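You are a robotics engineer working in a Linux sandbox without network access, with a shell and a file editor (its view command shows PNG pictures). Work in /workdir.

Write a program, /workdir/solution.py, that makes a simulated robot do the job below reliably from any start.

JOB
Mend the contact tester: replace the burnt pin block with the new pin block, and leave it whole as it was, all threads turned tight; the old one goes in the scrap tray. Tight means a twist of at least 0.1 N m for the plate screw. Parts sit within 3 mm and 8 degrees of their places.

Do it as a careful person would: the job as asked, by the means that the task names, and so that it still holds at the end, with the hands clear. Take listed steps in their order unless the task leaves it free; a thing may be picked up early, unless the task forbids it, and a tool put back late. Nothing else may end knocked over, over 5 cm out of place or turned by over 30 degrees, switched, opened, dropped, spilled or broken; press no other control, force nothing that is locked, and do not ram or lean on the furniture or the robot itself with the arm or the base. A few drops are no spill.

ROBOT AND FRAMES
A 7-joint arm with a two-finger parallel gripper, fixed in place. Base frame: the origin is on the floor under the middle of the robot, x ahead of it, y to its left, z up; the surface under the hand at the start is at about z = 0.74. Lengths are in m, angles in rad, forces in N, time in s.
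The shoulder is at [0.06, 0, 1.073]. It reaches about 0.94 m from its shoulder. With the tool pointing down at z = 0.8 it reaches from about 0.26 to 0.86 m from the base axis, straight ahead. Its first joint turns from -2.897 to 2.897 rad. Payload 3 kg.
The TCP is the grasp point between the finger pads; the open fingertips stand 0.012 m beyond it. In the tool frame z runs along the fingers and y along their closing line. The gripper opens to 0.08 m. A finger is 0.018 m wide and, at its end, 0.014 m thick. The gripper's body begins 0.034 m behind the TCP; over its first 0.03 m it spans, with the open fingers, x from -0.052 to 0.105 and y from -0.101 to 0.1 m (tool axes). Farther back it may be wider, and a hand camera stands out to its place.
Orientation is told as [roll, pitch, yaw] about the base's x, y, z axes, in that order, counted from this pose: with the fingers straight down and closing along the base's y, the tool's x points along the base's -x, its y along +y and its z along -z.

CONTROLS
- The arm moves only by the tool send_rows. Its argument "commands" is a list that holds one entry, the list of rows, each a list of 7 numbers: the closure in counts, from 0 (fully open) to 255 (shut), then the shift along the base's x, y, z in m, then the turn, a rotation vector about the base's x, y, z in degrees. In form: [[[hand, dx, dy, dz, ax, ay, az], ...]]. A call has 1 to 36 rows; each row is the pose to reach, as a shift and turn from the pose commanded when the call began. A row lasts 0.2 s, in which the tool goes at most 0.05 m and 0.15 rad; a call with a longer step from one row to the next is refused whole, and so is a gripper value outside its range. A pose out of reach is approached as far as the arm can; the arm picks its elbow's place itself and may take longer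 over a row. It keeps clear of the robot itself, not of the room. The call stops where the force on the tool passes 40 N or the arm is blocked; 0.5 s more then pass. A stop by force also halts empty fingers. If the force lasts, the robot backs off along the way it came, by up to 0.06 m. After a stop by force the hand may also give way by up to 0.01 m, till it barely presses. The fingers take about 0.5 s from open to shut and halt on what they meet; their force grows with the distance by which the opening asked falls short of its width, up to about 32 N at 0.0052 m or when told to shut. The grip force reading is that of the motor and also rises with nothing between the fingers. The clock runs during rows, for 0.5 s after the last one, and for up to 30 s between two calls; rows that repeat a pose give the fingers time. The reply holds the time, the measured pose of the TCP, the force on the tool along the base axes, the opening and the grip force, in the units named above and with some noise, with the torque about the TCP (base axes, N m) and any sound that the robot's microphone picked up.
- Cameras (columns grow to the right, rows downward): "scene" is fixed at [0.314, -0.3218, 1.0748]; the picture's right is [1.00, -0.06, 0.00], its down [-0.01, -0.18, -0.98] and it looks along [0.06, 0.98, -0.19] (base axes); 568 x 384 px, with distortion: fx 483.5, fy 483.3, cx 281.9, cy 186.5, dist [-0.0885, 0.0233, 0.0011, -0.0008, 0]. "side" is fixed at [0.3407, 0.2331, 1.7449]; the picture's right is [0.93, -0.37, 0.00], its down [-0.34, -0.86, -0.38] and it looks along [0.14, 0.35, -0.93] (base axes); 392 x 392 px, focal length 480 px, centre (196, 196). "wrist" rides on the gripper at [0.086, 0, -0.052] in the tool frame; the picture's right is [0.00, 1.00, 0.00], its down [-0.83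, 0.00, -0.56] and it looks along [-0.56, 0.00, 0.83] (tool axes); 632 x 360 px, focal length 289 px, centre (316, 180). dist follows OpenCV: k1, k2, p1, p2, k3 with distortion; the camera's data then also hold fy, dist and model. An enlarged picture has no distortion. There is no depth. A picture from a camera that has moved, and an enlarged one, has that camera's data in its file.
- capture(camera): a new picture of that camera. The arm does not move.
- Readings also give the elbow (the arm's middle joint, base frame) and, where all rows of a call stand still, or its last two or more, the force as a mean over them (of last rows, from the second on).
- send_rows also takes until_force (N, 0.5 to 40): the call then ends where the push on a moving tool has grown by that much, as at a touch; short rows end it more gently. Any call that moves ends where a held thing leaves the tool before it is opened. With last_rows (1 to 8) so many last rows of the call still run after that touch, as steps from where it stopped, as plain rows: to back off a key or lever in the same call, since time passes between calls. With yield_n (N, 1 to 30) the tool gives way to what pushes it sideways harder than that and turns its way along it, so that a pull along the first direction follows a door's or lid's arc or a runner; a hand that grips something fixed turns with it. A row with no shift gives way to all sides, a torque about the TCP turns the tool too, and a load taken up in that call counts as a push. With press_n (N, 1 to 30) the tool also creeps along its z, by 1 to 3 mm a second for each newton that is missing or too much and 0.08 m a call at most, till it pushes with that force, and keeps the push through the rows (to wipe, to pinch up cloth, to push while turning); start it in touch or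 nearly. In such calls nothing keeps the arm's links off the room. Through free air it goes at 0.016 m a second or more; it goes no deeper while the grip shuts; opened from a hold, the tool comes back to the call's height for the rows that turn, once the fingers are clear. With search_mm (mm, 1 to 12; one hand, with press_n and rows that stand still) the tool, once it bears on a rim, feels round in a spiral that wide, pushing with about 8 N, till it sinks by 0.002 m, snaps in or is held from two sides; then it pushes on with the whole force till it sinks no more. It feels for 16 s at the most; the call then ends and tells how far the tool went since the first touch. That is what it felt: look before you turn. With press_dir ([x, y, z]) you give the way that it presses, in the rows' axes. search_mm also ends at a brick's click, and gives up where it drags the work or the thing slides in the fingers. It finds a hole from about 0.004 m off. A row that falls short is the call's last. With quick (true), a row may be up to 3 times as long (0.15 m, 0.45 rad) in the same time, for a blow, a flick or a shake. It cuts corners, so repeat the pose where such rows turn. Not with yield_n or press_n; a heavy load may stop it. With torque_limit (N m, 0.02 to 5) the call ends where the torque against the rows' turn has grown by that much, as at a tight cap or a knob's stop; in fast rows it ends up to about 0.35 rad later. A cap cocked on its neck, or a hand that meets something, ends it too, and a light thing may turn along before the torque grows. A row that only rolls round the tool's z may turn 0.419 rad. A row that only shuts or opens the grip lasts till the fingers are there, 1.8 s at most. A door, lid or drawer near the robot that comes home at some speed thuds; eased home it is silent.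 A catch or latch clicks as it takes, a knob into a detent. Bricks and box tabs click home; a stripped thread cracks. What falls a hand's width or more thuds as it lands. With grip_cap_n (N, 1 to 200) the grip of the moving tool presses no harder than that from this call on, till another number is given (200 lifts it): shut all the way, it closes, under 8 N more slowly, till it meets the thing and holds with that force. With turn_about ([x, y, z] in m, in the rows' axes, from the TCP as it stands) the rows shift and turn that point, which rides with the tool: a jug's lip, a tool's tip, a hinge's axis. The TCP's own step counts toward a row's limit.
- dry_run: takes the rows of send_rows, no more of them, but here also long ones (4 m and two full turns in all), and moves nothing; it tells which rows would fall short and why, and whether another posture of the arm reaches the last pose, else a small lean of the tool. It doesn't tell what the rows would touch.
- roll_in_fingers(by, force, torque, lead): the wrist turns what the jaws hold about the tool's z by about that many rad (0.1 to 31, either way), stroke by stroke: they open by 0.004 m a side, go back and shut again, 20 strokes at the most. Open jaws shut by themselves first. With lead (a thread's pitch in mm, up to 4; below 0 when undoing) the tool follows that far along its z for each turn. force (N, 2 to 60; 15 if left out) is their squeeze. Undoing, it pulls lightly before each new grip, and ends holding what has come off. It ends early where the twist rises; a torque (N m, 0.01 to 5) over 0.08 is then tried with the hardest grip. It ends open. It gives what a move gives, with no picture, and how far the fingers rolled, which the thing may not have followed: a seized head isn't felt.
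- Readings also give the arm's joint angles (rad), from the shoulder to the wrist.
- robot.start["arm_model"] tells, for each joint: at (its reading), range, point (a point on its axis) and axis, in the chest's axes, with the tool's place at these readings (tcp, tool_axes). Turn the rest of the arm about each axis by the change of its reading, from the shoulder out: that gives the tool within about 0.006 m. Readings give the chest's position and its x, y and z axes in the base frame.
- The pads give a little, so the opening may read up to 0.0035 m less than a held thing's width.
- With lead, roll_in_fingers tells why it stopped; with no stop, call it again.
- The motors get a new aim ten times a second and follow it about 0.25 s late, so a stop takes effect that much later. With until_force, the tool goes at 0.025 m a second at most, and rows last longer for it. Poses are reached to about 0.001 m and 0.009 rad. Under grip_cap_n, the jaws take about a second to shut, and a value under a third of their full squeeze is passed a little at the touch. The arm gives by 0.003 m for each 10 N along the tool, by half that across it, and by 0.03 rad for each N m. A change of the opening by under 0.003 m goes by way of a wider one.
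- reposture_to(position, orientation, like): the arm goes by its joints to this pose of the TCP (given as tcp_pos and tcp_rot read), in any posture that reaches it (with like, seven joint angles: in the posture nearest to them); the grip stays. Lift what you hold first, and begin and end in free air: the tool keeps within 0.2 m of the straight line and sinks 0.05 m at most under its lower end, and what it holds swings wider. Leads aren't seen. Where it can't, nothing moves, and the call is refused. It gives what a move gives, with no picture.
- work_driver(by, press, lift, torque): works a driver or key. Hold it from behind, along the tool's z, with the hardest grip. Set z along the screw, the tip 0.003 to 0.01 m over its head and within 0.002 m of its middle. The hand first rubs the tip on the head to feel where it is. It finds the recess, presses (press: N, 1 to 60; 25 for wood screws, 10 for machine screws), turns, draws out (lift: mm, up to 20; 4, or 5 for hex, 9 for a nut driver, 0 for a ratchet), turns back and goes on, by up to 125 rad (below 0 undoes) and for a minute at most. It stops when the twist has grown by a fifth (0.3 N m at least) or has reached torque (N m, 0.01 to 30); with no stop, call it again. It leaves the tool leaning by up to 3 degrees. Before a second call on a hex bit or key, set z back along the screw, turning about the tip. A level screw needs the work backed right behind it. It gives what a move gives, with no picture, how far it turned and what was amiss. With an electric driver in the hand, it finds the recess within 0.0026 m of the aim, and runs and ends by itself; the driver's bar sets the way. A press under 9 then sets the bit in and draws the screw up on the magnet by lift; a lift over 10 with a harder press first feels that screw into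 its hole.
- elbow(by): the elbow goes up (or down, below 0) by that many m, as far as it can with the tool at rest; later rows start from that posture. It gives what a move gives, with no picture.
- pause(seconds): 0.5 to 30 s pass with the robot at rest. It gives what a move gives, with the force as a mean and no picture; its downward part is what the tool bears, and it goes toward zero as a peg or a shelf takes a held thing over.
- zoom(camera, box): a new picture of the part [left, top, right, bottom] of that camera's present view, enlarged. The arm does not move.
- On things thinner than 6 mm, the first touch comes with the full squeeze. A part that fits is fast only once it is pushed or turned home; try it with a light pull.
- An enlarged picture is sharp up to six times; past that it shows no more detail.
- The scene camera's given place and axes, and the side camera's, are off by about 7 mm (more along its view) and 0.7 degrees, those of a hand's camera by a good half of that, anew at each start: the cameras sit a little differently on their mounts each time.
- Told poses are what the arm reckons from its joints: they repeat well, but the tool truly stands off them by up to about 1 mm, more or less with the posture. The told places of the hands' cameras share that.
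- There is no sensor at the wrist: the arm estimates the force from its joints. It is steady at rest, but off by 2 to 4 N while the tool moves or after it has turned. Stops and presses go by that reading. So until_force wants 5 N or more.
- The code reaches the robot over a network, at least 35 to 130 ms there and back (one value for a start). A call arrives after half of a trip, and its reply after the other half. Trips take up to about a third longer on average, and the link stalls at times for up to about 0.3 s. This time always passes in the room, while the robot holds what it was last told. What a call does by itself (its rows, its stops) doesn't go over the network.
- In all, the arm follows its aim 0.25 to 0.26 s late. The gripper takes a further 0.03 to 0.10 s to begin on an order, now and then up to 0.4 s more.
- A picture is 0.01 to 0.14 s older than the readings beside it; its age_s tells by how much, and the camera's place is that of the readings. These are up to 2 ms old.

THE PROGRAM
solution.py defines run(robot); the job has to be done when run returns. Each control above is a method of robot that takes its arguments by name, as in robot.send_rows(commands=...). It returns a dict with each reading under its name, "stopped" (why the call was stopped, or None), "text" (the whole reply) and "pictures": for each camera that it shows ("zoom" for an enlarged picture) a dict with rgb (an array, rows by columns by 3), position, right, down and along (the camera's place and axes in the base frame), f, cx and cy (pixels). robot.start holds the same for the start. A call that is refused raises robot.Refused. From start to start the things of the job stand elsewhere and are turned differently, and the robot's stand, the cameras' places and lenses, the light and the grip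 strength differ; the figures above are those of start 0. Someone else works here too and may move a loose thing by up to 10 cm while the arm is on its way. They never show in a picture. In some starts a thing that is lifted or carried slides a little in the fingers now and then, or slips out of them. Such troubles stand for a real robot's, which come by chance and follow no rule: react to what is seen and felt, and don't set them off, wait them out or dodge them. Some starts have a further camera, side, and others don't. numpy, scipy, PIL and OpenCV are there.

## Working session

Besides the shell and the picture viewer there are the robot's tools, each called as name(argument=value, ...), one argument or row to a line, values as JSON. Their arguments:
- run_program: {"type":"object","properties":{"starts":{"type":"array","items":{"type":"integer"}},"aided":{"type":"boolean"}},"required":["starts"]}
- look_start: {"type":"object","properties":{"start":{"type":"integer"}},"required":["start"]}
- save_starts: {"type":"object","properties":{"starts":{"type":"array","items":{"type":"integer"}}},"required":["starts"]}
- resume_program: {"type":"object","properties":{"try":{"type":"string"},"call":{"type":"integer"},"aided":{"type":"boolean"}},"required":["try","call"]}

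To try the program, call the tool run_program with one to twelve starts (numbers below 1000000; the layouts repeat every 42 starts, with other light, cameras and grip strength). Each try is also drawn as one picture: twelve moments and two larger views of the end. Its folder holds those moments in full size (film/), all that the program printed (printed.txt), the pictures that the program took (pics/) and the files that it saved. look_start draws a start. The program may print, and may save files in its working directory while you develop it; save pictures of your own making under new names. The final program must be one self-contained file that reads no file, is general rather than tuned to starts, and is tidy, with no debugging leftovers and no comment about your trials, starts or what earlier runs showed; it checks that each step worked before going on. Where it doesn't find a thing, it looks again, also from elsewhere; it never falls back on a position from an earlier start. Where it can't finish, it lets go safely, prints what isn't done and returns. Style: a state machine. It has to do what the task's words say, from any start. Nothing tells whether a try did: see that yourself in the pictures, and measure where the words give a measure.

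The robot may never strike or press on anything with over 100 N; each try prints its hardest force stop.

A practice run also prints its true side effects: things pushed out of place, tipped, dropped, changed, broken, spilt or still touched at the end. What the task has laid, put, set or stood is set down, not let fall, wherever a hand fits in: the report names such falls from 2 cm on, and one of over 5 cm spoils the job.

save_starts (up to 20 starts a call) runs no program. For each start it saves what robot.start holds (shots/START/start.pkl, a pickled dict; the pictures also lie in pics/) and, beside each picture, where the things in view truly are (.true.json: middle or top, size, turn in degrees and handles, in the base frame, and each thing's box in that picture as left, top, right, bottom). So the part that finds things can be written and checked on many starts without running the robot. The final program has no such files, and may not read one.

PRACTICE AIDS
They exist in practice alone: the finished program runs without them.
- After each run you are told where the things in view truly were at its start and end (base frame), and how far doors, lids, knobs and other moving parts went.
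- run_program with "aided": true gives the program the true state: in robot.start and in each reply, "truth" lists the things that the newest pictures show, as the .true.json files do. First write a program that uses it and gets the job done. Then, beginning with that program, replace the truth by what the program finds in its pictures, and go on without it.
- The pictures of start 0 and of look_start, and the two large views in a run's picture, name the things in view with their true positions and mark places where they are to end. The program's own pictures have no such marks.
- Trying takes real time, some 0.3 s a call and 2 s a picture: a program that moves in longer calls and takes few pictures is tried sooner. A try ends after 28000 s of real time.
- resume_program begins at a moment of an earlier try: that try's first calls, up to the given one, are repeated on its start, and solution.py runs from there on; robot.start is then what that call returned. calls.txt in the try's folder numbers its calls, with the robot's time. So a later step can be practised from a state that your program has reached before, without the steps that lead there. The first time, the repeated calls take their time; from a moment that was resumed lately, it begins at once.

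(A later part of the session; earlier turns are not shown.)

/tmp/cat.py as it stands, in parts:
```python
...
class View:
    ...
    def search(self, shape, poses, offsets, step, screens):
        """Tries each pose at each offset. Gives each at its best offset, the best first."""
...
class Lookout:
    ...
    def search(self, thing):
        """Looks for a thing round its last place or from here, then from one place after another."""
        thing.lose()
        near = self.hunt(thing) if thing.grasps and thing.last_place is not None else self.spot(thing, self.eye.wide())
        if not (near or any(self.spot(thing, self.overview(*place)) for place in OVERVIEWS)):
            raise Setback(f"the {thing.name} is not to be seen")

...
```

run_program(
  starts=[38,8,6,37,53,54,55,56,57,59,61,63],
  aided=true,
)

```text
start 38: the program ran to its end; ended at 1086 s after 496 calls; force stops 4, the hardest at 40 N; side effects: none; picture: runs/025_start38/film.png
truly, at the start (base frame, m): new pin block middle [0.944, 0.075, 0.758], turned 93.0 degrees; keeper plate middle [0.822, 0.145, 0.8], turned -90.0 degrees; brass spacer middle [0.822, 0.217, 0.811], turned -90.0 degrees; nest plate middle [0.822, 0.145, 0.831], turned -90.0 degrees; burnt pin block middle [0.822, 0.121, 0.798], turned -90.0 degrees; scrap tray top [0.762, -0.055, 0.744], turned -94.0 degrees
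truly, at the end (base frame, m): new pin block middle [0.822, 0.121, 0.798], turned 91.0 degrees; keeper plate middle [0.822, 0.145, 0.8], turned -90.0 degrees; brass spacer middle [0.822, 0.217, 0.811], turned -90.0 degrees; nest plate middle [0.822, 0.145, 0.83], turned -90.0 degrees; plate screw middle [0.822, 0.217, 0.822], turned 42.0 degrees; plate screw middle [0.822, 0.073, 0.822], turned 149.0 degrees; burnt pin block middle [0.762, -0.055, 0.762], turned 176.0 degrees; scrap tray top [0.762, -0.055, 0.744], turned -94.0 degrees; electric cross screwdriver middle [0.89, -0.056, 0.899], turned -89.0 degrees; way bar (green end pushed in: it drives in; red: o middle [0.886, -0.057, 0.848], slid to 0.005 (shut -0.005, open 0.005); scrap tray middle [0.762, -0.055, 0.752], turned -94.0 degrees; electric cross screwdriver shaft middle [0.892, -0.057, 0.795], turned to 905.0 degrees (shut 0.0, open 360.0); cross screwdriver middle [0.892, -0.144, 0.841], turned -90.0 degrees; screw stand middle [0.852, 0.34, 0.749], turned -90.0 degrees
truly, parts that move: way bar (green end pushed in: it drives in; red: o slides from -5 (shut) to 5 (open) mm: 5 at the start, -5 to 5 on the way, 5 at the end; electric cross screwdriver shaft turns from 0 (shut) to 360 (open) degrees: 0 at the start, 0 to 8206.2 on the way, 905 at the end
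Trying to fit the new pin block, the keeper plate, the spacers and the nest plate: there is no way to take hold of the new pin block as it lies.
Trying to fit the new pin block, the keeper plate, the spacers and the nest plate: there is no way to take hold of the new pin block as it lies.
The contact tester is mended.
sim 1086 real 737 cpu 96 pics 107

start 8: the program ran to its end; ended at 966 s after 484 calls; force stops 0; side effects: none; picture: runs/025_start8/film.png
truly, at the start (base frame, m): new pin block middle [0.421, 0.548, 0.758], turned -162.0 degrees; keeper plate middle [0.514, 0.578, 0.8], turned -45.0 degrees; brass spacer middle [0.463, 0.629, 0.811], turned -45.0 degrees; nest plate middle [0.514, 0.578, 0.831], turned -45.0 degrees; plate screw middle [0.463, 0.629, 0.822], turned -45.0 degrees; plate screw middle [0.565, 0.527, 0.822], turned -45.0 degrees; burnt pin block middle [0.531, 0.561, 0.798], turned -45.0 degrees; scrap tray top [0.613, 0.394, 0.744], turned -49.0 degrees; electric cross screwdriver middle [0.706, 0.483, 0.899], turned -45.0 degrees
truly, at the end (base frame, m): new pin block middle [0.531, 0.561, 0.798], turned -45.0 degrees; keeper plate middle [0.514, 0.578, 0.8], turned -45.0 degrees; brass spacer middle [0.464, 0.628, 0.811], turned -45.0 degrees; nest plate middle [0.514, 0.578, 0.83], turned -45.0 degrees; plate screw middle [0.463, 0.629, 0.822], turned 117.0 degrees; plate screw middle [0.565, 0.527, 0.822], turned -101.0 degrees; burnt pin block middle [0.614, 0.394, 0.762], turned -136.0 degrees; scrap tray top [0.613, 0.394, 0.744], turned -49.0 degrees; electric cross screwdriver middle [0.706, 0.481, 0.899], turned -37.0 degrees; way bar (green end pushed in: it drives in; red: o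 middle [0.704, 0.478, 0.848], slid to 0.005 (shut -0.005, open 0.005); scrap tray middle [0.613, 0.394, 0.752], turned -49.0 degrees; electric cross screwdriver shaft middle [0.707, 0.484, 0.795], turned to 215.4 degrees (shut 0.0, open 360.0); cross screwdriver middle [0.768, 0.423, 0.841], turned -45.0 degrees; screw stand middle [0.397, 0.737, 0.749], turned -45.0 degrees
truly, parts that move: way bar (green end pushed in: it drives in; red: o slides from -5 (shut) to 5 (open) mm: 5 at the start, -5 to 5 on the way, 5 at the end; electric cross screwdriver shaft turns from 0 (shut) to 360 (open) degrees: 0 at the start, -0.1 to 8365.2 on the way, 215.4 at the end
EXPERIMENT lean(3,0)
Trying to fit the new pin block, the keeper plate, the spacers and the nest plate: the keeper plate does not go down to its place.
The contact tester is mended.
sim 966 real 670 cpu 51 pics 109

start 6: the program ran to its end; ended at 852 s after 391 calls; force stops 0; side effects: none; picture: runs/025_start6/film.png
truly, at the start (base frame, m): new pin block middle [0.406, 0.649, 0.758], turned 167.0 degrees; keeper plate middle [0.549, 0.613, 0.8], turned -45.0 degrees; brass spacer middle [0.499, 0.664, 0.811], turned -45.0 degrees; nest plate middle [0.549, 0.613, 0.831], turned -45.0 degrees; plate screw middle [0.499, 0.664, 0.822], turned -45.0 degrees; burnt pin block middle [0.566, 0.596, 0.798], turned -45.0 degrees; scrap tray top [0.648, 0.429, 0.744], turned -49.0 degrees
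truly, at the end (base frame, m): new pin block middle [0.566, 0.596, 0.798], turned -45.0 degrees; keeper plate middle [0.55, 0.613, 0.8], turned -45.0 degrees; brass spacer middle [0.498, 0.664, 0.811], turned -57.0 degrees; nest plate middle [0.549, 0.613, 0.831], turned -45.0 degrees; plate screw middle [0.433, 0.592, 0.744], turned 180.0 degrees; plate screw middle [0.584, 0.556, 0.832], turned -71.0 degrees; burnt pin block middle [0.649, 0.43, 0.762], turned -139.0 degrees; scrap tray top [0.648, 0.429, 0.744], turned -49.0 degrees; electric cross screwdriver middle [0.743, 0.523, 0.899], turned 135.0 degrees; way bar (green end pushed in: it drives in; red: o middle [0.746, 0.525, 0.848], slid to 0.005 (shut -0.005, open 0.005); scrap tray middle [0.648, 0.429, 0.752], turned -49.0 degrees; electric cross screwdriver shaft middle [0.742, 0.52, 0.795], turned to 8335.6 degrees (shut 0.0, open 360.0); cross screwdriver middle [0.803, 0.458, 0.841], turned -45.0 degrees; screw stand middle [0.433, 0.772, 0.749], turned -45.0 degrees; leaflet middle [0.816, 0.774, 0.873], turned -41.0 degrees
truly, parts that move: way bar (green end pushed in: it drives in; red: o slides from -5 (shut) to 5 (open) mm: 5 at the start, -5 to 5 on the way, 5 at the end; electric cross screwdriver shaft turns from 0 (shut) to 360 (open) degrees: 0 at the start, 0 to 8335.6 on the way, 8335.6 at the end
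EXPERIMENT lean(-2,2)
Trying to fit the new pin block, the keeper plate, the spacers and the nest plate: the keeper plate is no longer in the fingers.
Trying to fit the new pin block, the keeper plate, the spacers and the nest plate: the nest plate is no longer in the fingers.
Trying to see that the screws stand in their threads: a plate screw is not to be seen.
Trying to see that the screws stand in their threads: a plate screw is not to be seen.
Trying to see that the screws stand in their threads: a plate screw is not to be seen.
Trying to see that the screws stand in their threads: a plate screw is not to be seen.
Trying to see that the screws stand in their threads: a plate screw is not to be seen.
Trying to see that the screws stand in their threads: a plate screw is not to be seen.
Not done: see that the screws stand in their threads; tighten the plate screws; put the driver back as it stood; inspect the work.
sim 852 real 569 cpu 61 pics 100

start 37: the program ran to its end; ended at 156 s after 80 calls; force stops 0; side effects: none; picture: runs/025_start37/film.png
truly, at the start (base frame, m): new pin block middle [0.346, 0.375, 0.758], turned -100.0 degrees; keeper plate middle [0.514, 0.436, 0.8], turned -45.0 degrees; brass spacer middle [0.463, 0.487, 0.811], turned -45.0 degrees; nest plate middle [0.514, 0.436, 0.831], turned -45.0 degrees; plate screw middle [0.463, 0.487, 0.822], turned -45.0 degrees; plate screw middle [0.565, 0.385, 0.822], turned -45.0 degrees; burnt pin block middle [0.531, 0.42, 0.798], turned -45.0 degrees; scrap tray top [0.613, 0.252, 0.744], turned -49.0 degrees; electric cross screwdriver middle [0.706, 0.342, 0.899], turned -45.0 degrees; scrap tray middle [0.613, 0.252, 0.752], turned -49.0 degrees; way bar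 (green end pushed in: it drives in; red: o middle [0.703, 0.339, 0.848], slid to 0.005 (shut -0.005, open 0.005); electric cross screwdriver shaft middle [0.707, 0.342, 0.795], turned to 0.0 degrees (shut 0.0, open 360.0); cross screwdriver middle [0.768, 0.282, 0.841], turned -45.0 degrees; leaflet middle [0.586, 0.611, 0.873], turned -48.0 degrees
truly, at the end (base frame, m): new pin block middle [0.346, 0.375, 0.758], turned -100.0 degrees; keeper plate middle [0.514, 0.436, 0.8], turned -45.0 degrees; brass spacer middle [0.463, 0.487, 0.811], turned -45.0 degrees; nest plate middle [0.514, 0.436, 0.831], turned -45.0 degrees; plate screw middle [0.463, 0.487, 0.822], turned -45.0 degrees; plate screw middle [0.565, 0.385, 0.822], turned -45.0 degrees; burnt pin block middle [0.531, 0.42, 0.798], turned -45.0 degrees; scrap tray top [0.613, 0.252, 0.744], turned -49.0 degrees; electric cross screwdriver middle [0.706, 0.342, 0.899], turned -45.0 degrees; way bar (green end pushed in: it drives in; red: o middle [0.703, 0.339, 0.848], slid to 0.005 (shut -0.005, open 0.005); leaflet middle [0.586, 0.611, 0.873], turned -48.0 degrees; electric cross screwdriver shaft middle [0.707, 0.342, 0.795], turned to 0.0 degrees (shut 0.0, open 360.0); scrap tray middle [0.613, 0.252, 0.752], turned -49.0 degrees; cross screwdriver middle [0.768, 0.282, 0.841], turned -45.0 degrees; screw stand middle [0.397, 0.595, 0.749], turned -45.0 degrees
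truly, parts that move: way bar (green end pushed in: it drives in; red: o slides from -5 (shut) to 5 (open) mm: 5 at the start, 5 to 5 on the way, 5 at the end; electric cross screwdriver shaft turns from 0 (shut) to 360 (open) degrees: 0 at the start, 0 to 0 on the way, 0 at the end
EXPERIMENT lean(0,-3)
Trying to measure the tester closely: a plate screw is not to be seen.
Trying to measure the tester closely: a plate screw is not to be seen.
Trying to measure the tester closely: the pictures of the tester do not agree.
Trying to measure the tester closely: the pictures of the tester do not agree.
Trying to measure the tester closely: the pictures of the tester do not agree.
Trying to measure the tester closely: the pictures of the tester do not agree.
Not done: measure the tester closely; find the new pin block; undo the plate screws; stand the driver in its rack; see that the screws are loose; set the driver to drive in; take off the nest plate, the spacers and the keeper plate; put the burnt pin block in the scrap tray; fit the new pin block, the keeper plate, the spacers and the nest plate; see that the screws stand in their threads; tighten the plate screws; put the driver back as it stood; inspect the work.
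sim 156 real 158 cpu 41 pics 39

start 53: the program ran to its end; ended at 856 s after 420 calls; force stops 1, the hardest at 40 N; side effects: none; picture: runs/025_start53/film.png
truly, at the start (base frame, m): new pin block middle [0.277, 0.663, 0.758], turned 147.0 degrees; keeper plate middle [0.443, 0.578, 0.8], turned -45.0 degrees; brass spacer middle [0.392, 0.629, 0.811], turned -45.0 degrees; nest plate middle [0.443, 0.578, 0.831], turned -45.0 degrees; plate screw middle [0.392, 0.629, 0.822], turned -45.0 degrees; burnt pin block middle [0.46, 0.561, 0.798], turned -45.0 degrees; scrap tray top [0.542, 0.394, 0.744], turned -49.0 degrees; scrap tray middle [0.542, 0.394, 0.752], turned -49.0 degrees
truly, at the end (base frame, m): new pin block middle [0.46, 0.561, 0.798], turned 135.0 degrees; keeper plate middle [0.443, 0.578, 0.8], turned -45.0 degrees; brass spacer middle [0.392, 0.629, 0.811], turned -45.0 degrees; nest plate middle [0.443, 0.578, 0.83], turned -45.0 degrees; plate screw middle [0.392, 0.629, 0.822], turned 64.0 degrees; plate screw middle [0.494, 0.527, 0.822], turned 142.0 degrees; burnt pin block middle [0.543, 0.394, 0.762], turned -139.0 degrees; scrap tray top [0.542, 0.394, 0.744], turned -49.0 degrees; electric cross screwdriver middle [0.636, 0.481, 0.899], turned -43.0 degrees; way bar (green end pushed in: it drives in; red: o middle [0.632, 0.479, 0.848], slid to 0.005 (shut -0.005, open 0.005); scrap tray middle [0.542, 0.394, 0.752], turned -49.0 degrees; electric cross screwdriver shaft middle [0.636, 0.484, 0.795], turned to 798.9 degrees (shut 0.0, open 360.0); cross screwdriver middle [0.697, 0.423, 0.841], turned -45.0 degrees; screw stand middle [0.326, 0.737, 0.749], turned -45.0 degrees
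truly, parts that move: way bar (green end pushed in: it drives in; red: o slides from -5 (shut) to 5 (open) mm: 5 at the start, -5 to 5 on the way, 5 at the end; electric cross screwdriver shaft turns from 0 (shut) to 360 (open) degrees: 0 at the start, 0 to 7899.3 on the way, 798.9 at the end
Trying to fit the new pin block, the keeper plate, the spacers and the nest plate: the keeper plate does not go down to its place.
The contact tester is mended.
sim 856 real 600 cpu 44 pics 92

start 54: the program ran to its end; ended at 931 s after 448 calls; force stops 1, the hardest at 40 N; side effects: none; picture: runs/025_start54/film.png
truly, at the start (base frame, m): new pin block middle [0.345, 0.488, 0.758], turned -96.0 degrees; keeper plate middle [0.585, 0.507, 0.8], turned -45.0 degrees; brass spacer middle [0.534, 0.558, 0.811], turned -45.0 degrees; nest plate middle [0.585, 0.507, 0.831], turned -45.0 degrees; burnt pin block middle [0.601, 0.49, 0.798], turned -45.0 degrees; scrap tray top [0.684, 0.323, 0.744], turned -49.0 degrees
truly, at the end (base frame, m): new pin block middle [0.601, 0.491, 0.798], turned -45.0 degrees; keeper plate middle [0.584, 0.507, 0.8], turned -45.0 degrees; brass spacer middle [0.534, 0.558, 0.811], turned -45.0 degrees; nest plate middle [0.585, 0.506, 0.83], turned -45.0 degrees; plate screw middle [0.534, 0.558, 0.822], turned -113.0 degrees; plate screw middle [0.636, 0.456, 0.822], turned -96.0 degrees; burnt pin block middle [0.684, 0.323, 0.762], turned -139.0 degrees; scrap tray top [0.684, 0.323, 0.744], turned -49.0 degrees; electric cross screwdriver middle [0.779, 0.413, 0.899], turned -37.0 degrees; way bar (green end pushed in: it drives in; red: o middle [0.776, 0.409, 0.848], slid to 0.005 (shut -0.005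, open 0.005); scrap tray middle [0.684, 0.323, 0.752], turned -49.0 degrees; electric cross screwdriver shaft middle [0.778, 0.413, 0.795], turned to 993.2 degrees (shut 0.0, open 360.0); cross screwdriver middle [0.838, 0.352, 0.841], turned -45.0 degrees; screw stand middle [0.468, 0.666, 0.749], turned -45.0 degrees
truly, parts that move: way bar (green end pushed in: it drives in; red: o slides from -5 (shut) to 5 (open) mm: 5 at the start, -5 to 5 on the way, 5 at the end; electric cross screwdriver shaft turns from 0 (shut) to 360 (open) degrees: 0 at the start, 0 to 8176.1 on the way, 993.2 at the end
The contact tester is mended.
sim 930 real 625 cpu 54 pics 107

start 55: the program ran to its end; ended at 788 s after 383 calls; force stops 4, the hardest at 40 N; side effects: none; picture: runs/025_start55/film.png
truly, at the start (base frame, m): new pin block middle [0.337, 0.462, 0.758], turned -148.0 degrees; keeper plate middle [0.514, 0.507, 0.8], turned -45.0 degrees; brass spacer middle [0.463, 0.558, 0.811], turned -45.0 degrees; nest plate middle [0.514, 0.507, 0.831], turned -45.0 degrees; plate screw middle [0.463, 0.558, 0.822], turned -45.0 degrees; plate screw middle [0.565, 0.456, 0.822], turned -45.0 degrees; burnt pin block middle [0.531, 0.49, 0.798], turned -45.0 degrees; scrap tray top [0.613, 0.323, 0.744], turned -49.0 degrees; electric cross screwdriver middle [0.706, 0.413, 0.899], turned -45.0 degrees; screw stand middle [0.397, 0.666, 0.749], turned -45.0 degrees; way bar (green end pushed in: it drives in; red: o middle [0.703, 0.409, 0.848], slid to 0.005 (shut -0.005, open 0.005)
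truly, at the end (base frame, m): new pin block middle [0.53, 0.491, 0.798], turned -45.0 degrees; keeper plate middle [0.514, 0.507, 0.8], turned -45.0 degrees; brass spacer middle [0.464, 0.558, 0.811], turned -53.0 degrees; nest plate middle [0.514, 0.508, 0.83], turned -45.0 degrees; plate screw middle [0.463, 0.558, 0.822], turned 96.0 degrees; plate screw middle [0.565, 0.456, 0.822], turned -136.0 degrees; burnt pin block middle [0.614, 0.324, 0.762], turned -139.0 degrees; scrap tray top [0.613, 0.323, 0.744], turned -49.0 degrees; electric cross screwdriver middle [0.706, 0.415, 0.899], turned -51.0 degrees; way bar (green end pushed in: it drives in; red: o middle [0.702, 0.411, 0.848], slid to 0.005 (shut -0.005, open 0.005); scrap tray middle [0.613, 0.323, 0.752], turned -49.0 degrees; electric cross screwdriver shaft middle [0.707, 0.414, 0.795], turned to 2356.0 degrees (shut 0.0, open 360.0); cross screwdriver middle [0.768, 0.352, 0.841], turned -45.0 degrees; screw stand middle [0.397, 0.666, 0.749], turned -45.0 degrees
truly, parts that move: way bar (green end pushed in: it drives in; red: o slides from -5 (shut) to 5 (open) mm: 5 at the start, -5 to 5 on the way, 5 at the end; electric cross screwdriver shaft turns from 0 (shut) to 360 (open) degrees: 0 at the start, 0 to 7995.2 on the way, 2356 at the end
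The contact tester is mended.
sim 788 real 578 cpu 46 pics 89

start 56: the program ran to its end; ended at 885 s after 414 calls; force stops 3, the hardest at 40 N; side effects: none; picture: runs/025_start56/film.png
truly, at the start (base frame, m): new pin block middle [0.378, 0.526, 0.758], turned 133.0 degrees; keeper plate middle [0.478, 0.543, 0.8], turned -45.0 degrees; brass spacer middle [0.428, 0.593, 0.811], turned -45.0 degrees; nest plate middle [0.478, 0.543, 0.831], turned -45.0 degrees; plate screw middle [0.428, 0.593, 0.822], turned -45.0 degrees; plate screw middle [0.529, 0.492, 0.822], turned -45.0 degrees; burnt pin block middle [0.495, 0.526, 0.798], turned -45.0 degrees; scrap tray top [0.578, 0.359, 0.744], turned -49.0 degrees; scrap tray middle [0.578, 0.359, 0.752], turned -49.0 degrees
truly, at the end (base frame, m): new pin block middle [0.496, 0.526, 0.798], turned 135.0 degrees; keeper plate middle [0.478, 0.543, 0.8], turned -45.0 degrees; brass spacer middle [0.427, 0.594, 0.811], turned -45.0 degrees; nest plate middle [0.479, 0.542, 0.83], turned -45.0 degrees; plate screw middle [0.428, 0.593, 0.822], turned -114.0 degrees; plate screw middle [0.529, 0.492, 0.822], turned 73.0 degrees; burnt pin block middle [0.578, 0.369, 0.762], turned -49.0 degrees; scrap tray top [0.578, 0.359, 0.744], turned -49.0 degrees; electric cross screwdriver middle [0.671, 0.447, 0.899], turned -45.0 degrees; way bar (green end pushed in: it drives in; red: o middle [0.668, 0.444, 0.848], slid to 0.005 (shut -0.005, open 0.005); scrap tray middle [0.578, 0.359, 0.752], turned -49.0 degrees; electric cross screwdriver shaft middle [0.671, 0.448, 0.795], turned to 261.1 degrees (shut 0.0, open 360.0); cross screwdriver middle [0.732, 0.388, 0.841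], turned -45.0 degrees; screw stand middle [0.362, 0.702, 0.749], turned -45.0 degrees
truly, parts that move: way bar (green end pushed in: it drives in; red: o slides from -5 (shut) to 5 (open) mm: 5 at the start, -5 to 5 on the way, 5 at the end; electric cross screwdriver shaft turns from 0 (shut) to 360 (open) degrees: 0 at the start, 0 to 7989 on the way, 261.1 at the end
Trying to take off the nest plate, the spacers and the keeper plate: the first spacer is no longer in the fingers.
The contact tester is mended.
sim 885 real 636 cpu 67 pics 104

start 57: the program ran to its end; ended at 852 s after 418 calls; force stops 0; side effects: none; picture: runs/025_start57/film.png
truly, at the start (base frame, m): new pin block middle [0.334, 0.677, 0.758], turned -72.0 degrees; keeper plate middle [0.514, 0.578, 0.8], turned -45.0 degrees; brass spacer middle [0.463, 0.629, 0.811], turned -45.0 degrees; nest plate middle [0.514, 0.578, 0.831], turned -45.0 degrees; plate screw middle [0.463, 0.629, 0.822], turned -45.0 degrees; burnt pin block middle [0.53, 0.561, 0.798], turned -45.0 degrees; scrap tray top [0.613, 0.394, 0.744], turned -49.0 degrees
truly, at the end (base frame, m): new pin block middle [0.531, 0.562, 0.798], turned -45.0 degrees; keeper plate middle [0.514, 0.578, 0.8], turned -45.0 degrees; brass spacer middle [0.463, 0.629, 0.811], turned -62.0 degrees; nest plate middle [0.514, 0.578, 0.83], turned -45.0 degrees; plate screw middle [0.463, 0.629, 0.822], turned -80.0 degrees; plate screw middle [0.565, 0.527, 0.822], turned 116.0 degrees; burnt pin block middle [0.614, 0.395, 0.762], turned -139.0 degrees; scrap tray top [0.613, 0.394, 0.744], turned -49.0 degrees; electric cross screwdriver middle [0.707, 0.486, 0.899], turned -37.0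 degrees; way bar (green end pushed in: it drives in; red: o middle [0.704, 0.481, 0.849], slid to 0.005 (shut -0.005, open 0.005); scrap tray middle [0.613, 0.394, 0.752], turned -49.0 degrees; electric cross screwdriver shaft middle [0.707, 0.485, 0.795], turned to 921.5 degrees (shut 0.0, open 360.0); cross screwdriver middle [0.768, 0.423, 0.841], turned -45.0 degrees; screw stand middle [0.397, 0.737, 0.749], turned -45.0 degrees
truly, parts that move: way bar (green end pushed in: it drives in; red: o slides from -5 (shut) to 5 (open) mm: 5 at the start, -5 to 5 on the way, 5 at the end; electric cross screwdriver shaft turns from 0 (shut) to 360 (open) degrees: 0 at the start, 0 to 7987.6 on the way, 921.5 at the end
Trying to fit the new pin block, the keeper plate, the spacers and the nest plate: the second spacer is no longer in the fingers.
The contact tester is mended.
sim 852 real 585 cpu 46 pics 98

start 59: the program ran to its end; ended at 961 s after 458 calls; force stops 4, the hardest at 40 N; side effects: none; picture: runs/025_start59/film.png
truly, at the start (base frame, m): new pin block middle [0.374, 0.468, 0.758], turned -58.0 degrees; keeper plate middle [0.443, 0.578, 0.8], turned -45.0 degrees; brass spacer middle [0.392, 0.629, 0.811], turned -45.0 degrees; nest plate middle [0.443, 0.578, 0.831], turned -45.0 degrees; scrap tray top [0.542, 0.394, 0.744], turned -49.0 degrees
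truly, at the end (base frame, m): new pin block middle [0.46, 0.561, 0.798], turned -45.0 degrees; keeper plate middle [0.444, 0.578, 0.8], turned -45.0 degrees; brass spacer middle [0.393, 0.628, 0.811], turned -45.0 degrees; nest plate middle [0.444, 0.578, 0.83], turned -45.0 degrees; plate screw middle [0.392, 0.629, 0.822], turned -113.0 degrees; plate screw middle [0.494, 0.527, 0.822], turned -121.0 degrees; burnt pin block middle [0.537, 0.39, 0.762], turned -138.0 degrees; scrap tray top [0.542, 0.394, 0.744], turned -49.0 degrees; electric cross screwdriver middle [0.634, 0.482, 0.899], turned -45.0 degrees; way bar (green end pushed in: it drives in; red: o middle [0.632, 0.48, 0.848], slid to 0.005 (shut -0.005, open 0.005); scrap tray middle [0.542, 0.394, 0.752], turned -49.0 degrees; cross screwdriver middle [0.697, 0.423, 0.841], turned -45.0 degrees; screw stand middle [0.327, 0.737, 0.749], turned -45.0 degrees
truly, parts that move: way bar (green end pushed in: it drives in; red: o slides from -5 (shut) to 5 (open) mm: 5 at the start, -5 to 5 on the way, 5 at the end; electric cross screwdriver shaft turns from 0 (shut) to 360 (open) degrees: 0 at the start, -913.3 to 7743.6 on the way, -913.3 at the end
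Trying to fit the new pin block, the keeper plate, the spacers and the nest plate: the keeper plate does not go down to its place.
The contact tester is mended.
sim 961 real 664 cpu 55 pics 105

start 61: the program ran to its end; ended at 929 s after 462 calls; force stops 1, the hardest at 40 N; side effects: none; picture: runs/025_start61/film.png
truly, at the start (base frame, m): new pin block middle [0.358, 0.714, 0.758], turned 179.0 degrees; keeper plate middle [0.585, 0.578, 0.8], turned -45.0 degrees; brass spacer middle [0.534, 0.629, 0.811], turned -45.0 degrees; nest plate middle [0.585, 0.578, 0.831], turned -45.0 degrees; burnt pin block middle [0.601, 0.561, 0.798], turned -45.0 degrees; scrap tray top [0.562, 0.45, 0.744], turned 46.0 degrees
truly, at the end (base frame, m): new pin block middle [0.602, 0.561, 0.798], turned -45.0 degrees; keeper plate middle [0.585, 0.578, 0.8], turned -45.0 degrees; brass spacer middle [0.534, 0.629, 0.811], turned -56.0 degrees; nest plate middle [0.586, 0.577, 0.83], turned -45.0 degrees; plate screw middle [0.534, 0.629, 0.822], turned -122.0 degrees; plate screw middle [0.636, 0.527, 0.822], turned -169.0 degrees; burnt pin block middle [0.561, 0.452, 0.762], turned -74.0 degrees; scrap tray top [0.562, 0.45, 0.744], turned 46.0 degrees; electric cross screwdriver middle [0.779, 0.484, 0.899], turned -45.0 degrees; scrap tray middle [0.562, 0.45, 0.752], turned 46.0 degrees; way bar (green end pushed in: it drives in; red: o middle [0.775, 0.48, 0.849], slid to 0.005 (shut -0.005, open 0.005); cross screwdriver middle [0.838, 0.423, 0.841], turned -45.0 degrees; screw stand middle [0.468, 0.737, 0.749], turned -45.0 degrees
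truly, parts that move: way bar (green end pushed in: it drives in; red: o slides from -5 (shut) to 5 (open) mm: 5 at the start, -5 to 5 on the way, 5 at the end; electric cross screwdriver shaft turns from 0 (shut) to 360 (open) degrees: 0 at the start, 0 to 7710.7 on the way, 252.1 at the end
The contact tester is mended.
sim 929 real 649 cpu 46 pics 103

start 63: the program ran to its end; ended at 1013 s after 497 calls; force stops 3, the hardest at 40 N; side effects: none; picture: runs/025_start63/film.png
truly, at the start (base frame, m): new pin block middle [0.443, 0.587, 0.758], turned 155.0 degrees; keeper plate middle [0.514, 0.649, 0.8], turned -45.0 degrees; brass spacer middle [0.463, 0.7, 0.811], turned -45.0 degrees; nest plate middle [0.514, 0.649, 0.831], turned -45.0 degrees; plate screw middle [0.463, 0.7, 0.822], turned -45.0 degrees; plate screw middle [0.565, 0.598, 0.822], turned -45.0 degrees; burnt pin block middle [0.53, 0.632, 0.798], turned -45.0 degrees; scrap tray top [0.613, 0.465, 0.744], turned -49.0 degrees
truly, at the end (base frame, m): new pin block middle [0.531, 0.632, 0.798], turned 135.0 degrees; keeper plate middle [0.514, 0.648, 0.8], turned -45.0 degrees; brass spacer middle [0.463, 0.7, 0.811], turned -45.0 degrees; nest plate middle [0.514, 0.649, 0.83], turned -45.0 degrees; plate screw middle [0.463, 0.7, 0.822], turned 27.0 degrees; plate screw middle [0.565, 0.598, 0.822], turned 68.0 degrees; burnt pin block middle [0.613, 0.464, 0.762], turned -139.0 degrees; scrap tray top [0.613, 0.465, 0.744], turned -49.0 degrees; electric cross screwdriver middle [0.709, 0.554, 0.899], turned -44.0 degrees; way bar (green end pushed in: it drives in; red: o middle [0.704, 0.551, 0.849], slid to 0.005 (shut -0.005, open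 0.005); scrap tray middle [0.613, 0.465, 0.752], turned -49.0 degrees; electric cross screwdriver shaft middle [0.707, 0.555, 0.795], turned to 57.2 degrees (shut 0.0, open 360.0); cross screwdriver middle [0.768, 0.494, 0.841], turned -45.0 degrees; screw stand middle [0.397, 0.808, 0.749], turned -45.0 degrees
truly, parts that move: way bar (green end pushed in: it drives in; red: o slides from -5 (shut) to 5 (open) mm: 5 at the start, -5 to 5 on the way, 5 at the end; electric cross screwdriver shaft turns from 0 (shut) to 360 (open) degrees: 0 at the start, -0.1 to 8115.5 on the way, 57.2 at the end
Trying to fit the new pin block, the keeper plate, the spacers and the nest plate: something holds the hand down.
Trying to fit the new pin block, the keeper plate, the spacers and the nest plate: the hand did not arrive (stopped in row 5: the held thing left the tool; the commanded pose is now the measured one).
Trying to fit the new pin block, the keeper plate, the spacers and the nest plate: the nest plate is no longer in the fingers.
The contact tester is mended.
sim 1013 real 710 cpu 60 pics 111
```

```bash
cd /workdir; for s in 38 8 53 54 55 56 57 59 61 63; do echo -n "$s: "; ./L 025_$s 'TRUE|TIGHTEN_SCREWS =>' | grep -v head | python -c "
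import sys,re
side=1;o=[]
for l in sys.stdin:
    if 'TIGHTEN' in l: side=-1; o.append('||'); continue
    m=[x for x in re.findall(r'\[ ?(-?[\d.]+) +\S+ +(\S+) ?\] t\d+ y(\S+)',l) if float(x[0])*side>0]
    tag=re.search(r'TRUE (.*?)( \[|$)',l).group(1).replace('row ','').replace(': the ','')[:3]
    o.append(tag+'='+(m[0][2][:-2] if m else '?'))
print(*o)"; done; for s in 8 6 63 53 54; do echo $s; ./L 025_$s 'TRUE head|SCREW_HEAD|FIT.*plate screw' | awk '/FIT/{printf "%s ",$6} /SCREW_HEAD/{printf "%s %s %s %s %s | ",$1,$3,$4,$5,$6} /TRUE/{$1="";$2="";$3="";print}' | sed -E 's/ y-?[0-9.]+//g'; done
```

```text
38: [-7=72 [-7=169 14f=157 4to=153 3to=151 4to=149 || [-7=57 9to=77 4fo=65 6fo=56 12f=42 ||
8: [-7=-10 [-7=-80 2to=-81 11t=-94 9to=-95 9to=-101 || [-7=12 5to=161 5to=155 [-7=126 7to=119 3to=117 ||
53: [-7=63 18t=-178 [-7=155 6fo=147 4to=146 5to=142 || 17t=59 3to=0 3to=-28 [-7=89 2to=78 5to=68 7to=66 7to=64 ||
54: [-7=-77 7to=-58 [-7=-78 2to=-80 [-7=-92 3to=-94 5to=-96 || [-7=-86 8to=-74 8to=-93 9fo=-101 7to=-113 ||
55: [-7=68 11t=-120 8to=-125 4fo=-128 8fo=-136 || [-7=-65 4fo=108 3to=108 3to=104 2to=96 ||
56: [-7=147 7to=122 [-7=97 14t=83 7to=80 10f=73 || [-7=-16 6fo=-45 13f=-107 5to=-112 4to=-114 ||
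57: 20t=126 5to=123 5to=118 5to=116 || [-7=2 [-7=-65 5to=-71 6to=-73 16t=-78 5to=-80 ||
59: [-7=76 [-7=-90 [-7=-106 18t=-106 20f=-119 7fo=-120 3to=-121 || 13t=97 12t=-103 6fo=-106 5fo=-113 ||
61: =? 3to=? =? 2to=? 4to=? 6to=? || =? 11t=? 19t=? 4to=? 4fo=? ||
63: [-7=-139 6to=82 6to=79 10t=75 7to=68 || [-7=144 [-7=67 4fo=62 4fo=52 [-7=35 2to=34 11f=27 ||
8
0.41 0.91 35.9 [72.2 0.4 87.7]  |    [-73.1 0.2 81.3] t0 [71.2 0.2 81.3] t0
0.58 0.66 41.0 [-71.8 0.6 87.8]  |    [-73.1 0.2 81.3] t0 [71.2 0.2 81.3] t0
0.76 0.72 189.4 [72.6 0.2 93.6]  |    [-72.4 -0.5 87.3] t0 [71.9 -0.5 87.3] t0
0.85 0.81 194.5 [-71.9 -0.1 94. ] |    [-72.4 -0.5 87.3] t0
0.61 0.36 734.0 [69.2 1.2 96.2]  |    [-73.8 -0.5 90.3] t13 [69.7 0.2 90.3] t14
0.49 0.39 739.2 [-75.1 0.6 95.6]  |    [-73.8 -0.5 90.3] t13 [69.7 0.2 90.3] t14
0.79 0.70 785.2 [72.2 0.7 93.3]  |    [-73.1 0.2 87.3] t0 [71.2 0.2 87.3] t0
0.81 0.74 790.2 [-72. 0.2 94. ] |    [-73.1 0.2 87.3] t0 [71.2 0.2 87.3] t0
0.45 0.86 954.9 [72.1 1.6 87. ] |    [71.2 0.2 81.3] t0
0.56 0.88 960.0 [-71.8 1.1 87.2]  |    [-73.1 0.2 81.3] t0
6
0.57 0.83 40.4 [71.9 -0.3 88.5]  |    [-70.6 0.4 81.6] t0 [73. -0.5 81.6] t0
0.66 0.87 45.9 [-72. 1.2 87.5]  |    [-70.6 0.4 81.6] t0 [73. -0.5 81.6] t0
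0.79 0.68 203.7 [72.3 0.3 93.8]  |    [-71.3 -0.3 87.6] t0 [73. -0.5 87.6] t0
0.75 0.76 209.2 [-71.9 -0. 94.1]  |    [-71.3 -0.3 87.6] t0
0.18 0.20 0.21 0.20 0.23 0.20 0.18 0.22 0.22 0.21 0.24 0.22 63
0.58 0.83 38.0 [72.2 0.4 87.8]  |    [-71.2 0. 82.1] t0 [73.1 -0.1 82.1] t0
0.63 0.86 43.2 [-71.8 0.5 87.8]  |    [-71.2 0. 82.1] t0 [73.1 -0.1 82.1] t0
0.83 0.67 195.5 [72.2 0.9 93.4]  |    [-70.5 -0.7 88.1] t0 [73.1 -0.1 88.1] t0
0.72 0.75 200.7 [-71.7 -0.5 94.1]  |    [-70.5 -0.7 88.1] t0 [73.1 -0.1 88.1] t0
0.56 0.40 691.9 [68.7 -2. 94.3]  |    [-71.2 0. 88.1] t0 [71. -2.2 90.1] t20
0.70 0.79 697.3 [-72. 0.6 93.5]  |    [-71.2 0. 88.1] t0 [71. -2.2 90.1] t20
0.83 0.77 804.4 [72.1 0.5 93.5]  |    [-71.2 0. 88.1] t0 [73.1 -0.1 88.1] t0
0.70 0.79 809.7 [-71.7 0.4 93.7]  |    [-71.2 0. 88.1] t0 [73.1 -0.1 88.1] t0
0.64 0.94 1002.0 [72. 1.4 87.1]  |    [-71.2 0. 82.1] t0 [73.1 -0.1 82.1] t0
0.68 0.85 1007.2 [-71.8 0.6 87.7]  |    [-71.2 0. 82.1] t0 [73.1 -0.1 82.1] t0
53
0.45 0.71 36.1 [72.4 0.6 87.8]  |    [-72. 1.3 82.9] t0 [72.3 1. 82.9] t0
0.48 0.87 41.3 [-72. 2. 86.8]  |    [-72. 1.3 82.9] t0 [72.3 1. 82.9] t0
0.79 0.77 209.6 [72.8 0.4 93.5]  |    [-72. 1.3 88.9] t0 [72.3 1. 88.9] t0
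0.74 0.74 214.7 [-70.9 0.6 94. ] |    [-72. 1.3 88.9] t0
0.78 0.70 701.9 [73.1 0.6 93.6]  |    [-72. 1.3 88.9] t0 [72.3 1. 88.9] t0
0.77 0.66 707.2 [-70.8 0.7 93.6]  |    [-72. 1.3 88.9] t0 [72.3 1. 88.9] t0
0.48 0.81 844.9 [73. 2.2 86.5]  |    [-72. 1.3 82.9] t0 [72.3 1. 82.9] t0
0.48 0.84 850.1 [-71.1 1.3 87.5]  |    [-72. 1.3 82.9] t0
54
0.57 0.73 37.6 [72.2 0.8 87.8]  |    [-70.8 0.7 82.6] t0 [73.4 0.9 82.6] t0
0.48 0.93 42.9 [-71.6 0.5 87.7]  |    [-70.8 0.7 82.6] t0 [73.4 0.9 82.6] t0
0.76 0.70 240.7 [72.1 0.6 94.3]  |    [73.4 0.9 88.6] t0
0.78 0.78 246.1 [-72. 0. 94.1]  |    [-70.8 0.7 88.6] t0
0.80 0.70 718.7 [72.1 0.3 94.3]  |    [-70.8 0.7 88.6] t0 [73.4 0.9 88.6] t0
0.78 0.83 724.2 [-71.8 0.6 94.1]  |    [-70.8 0.7 88.6] t0 [73.4 0.9 88.6] t0
0.53 0.80 918.6 [71.9 0.8 87.8]  |    [73.4 0.9 82.6] t0
0.47 0.73 924.0 [-71.8 0.6 87.9]  |    [-70.8 0.7 82.6] t0
```

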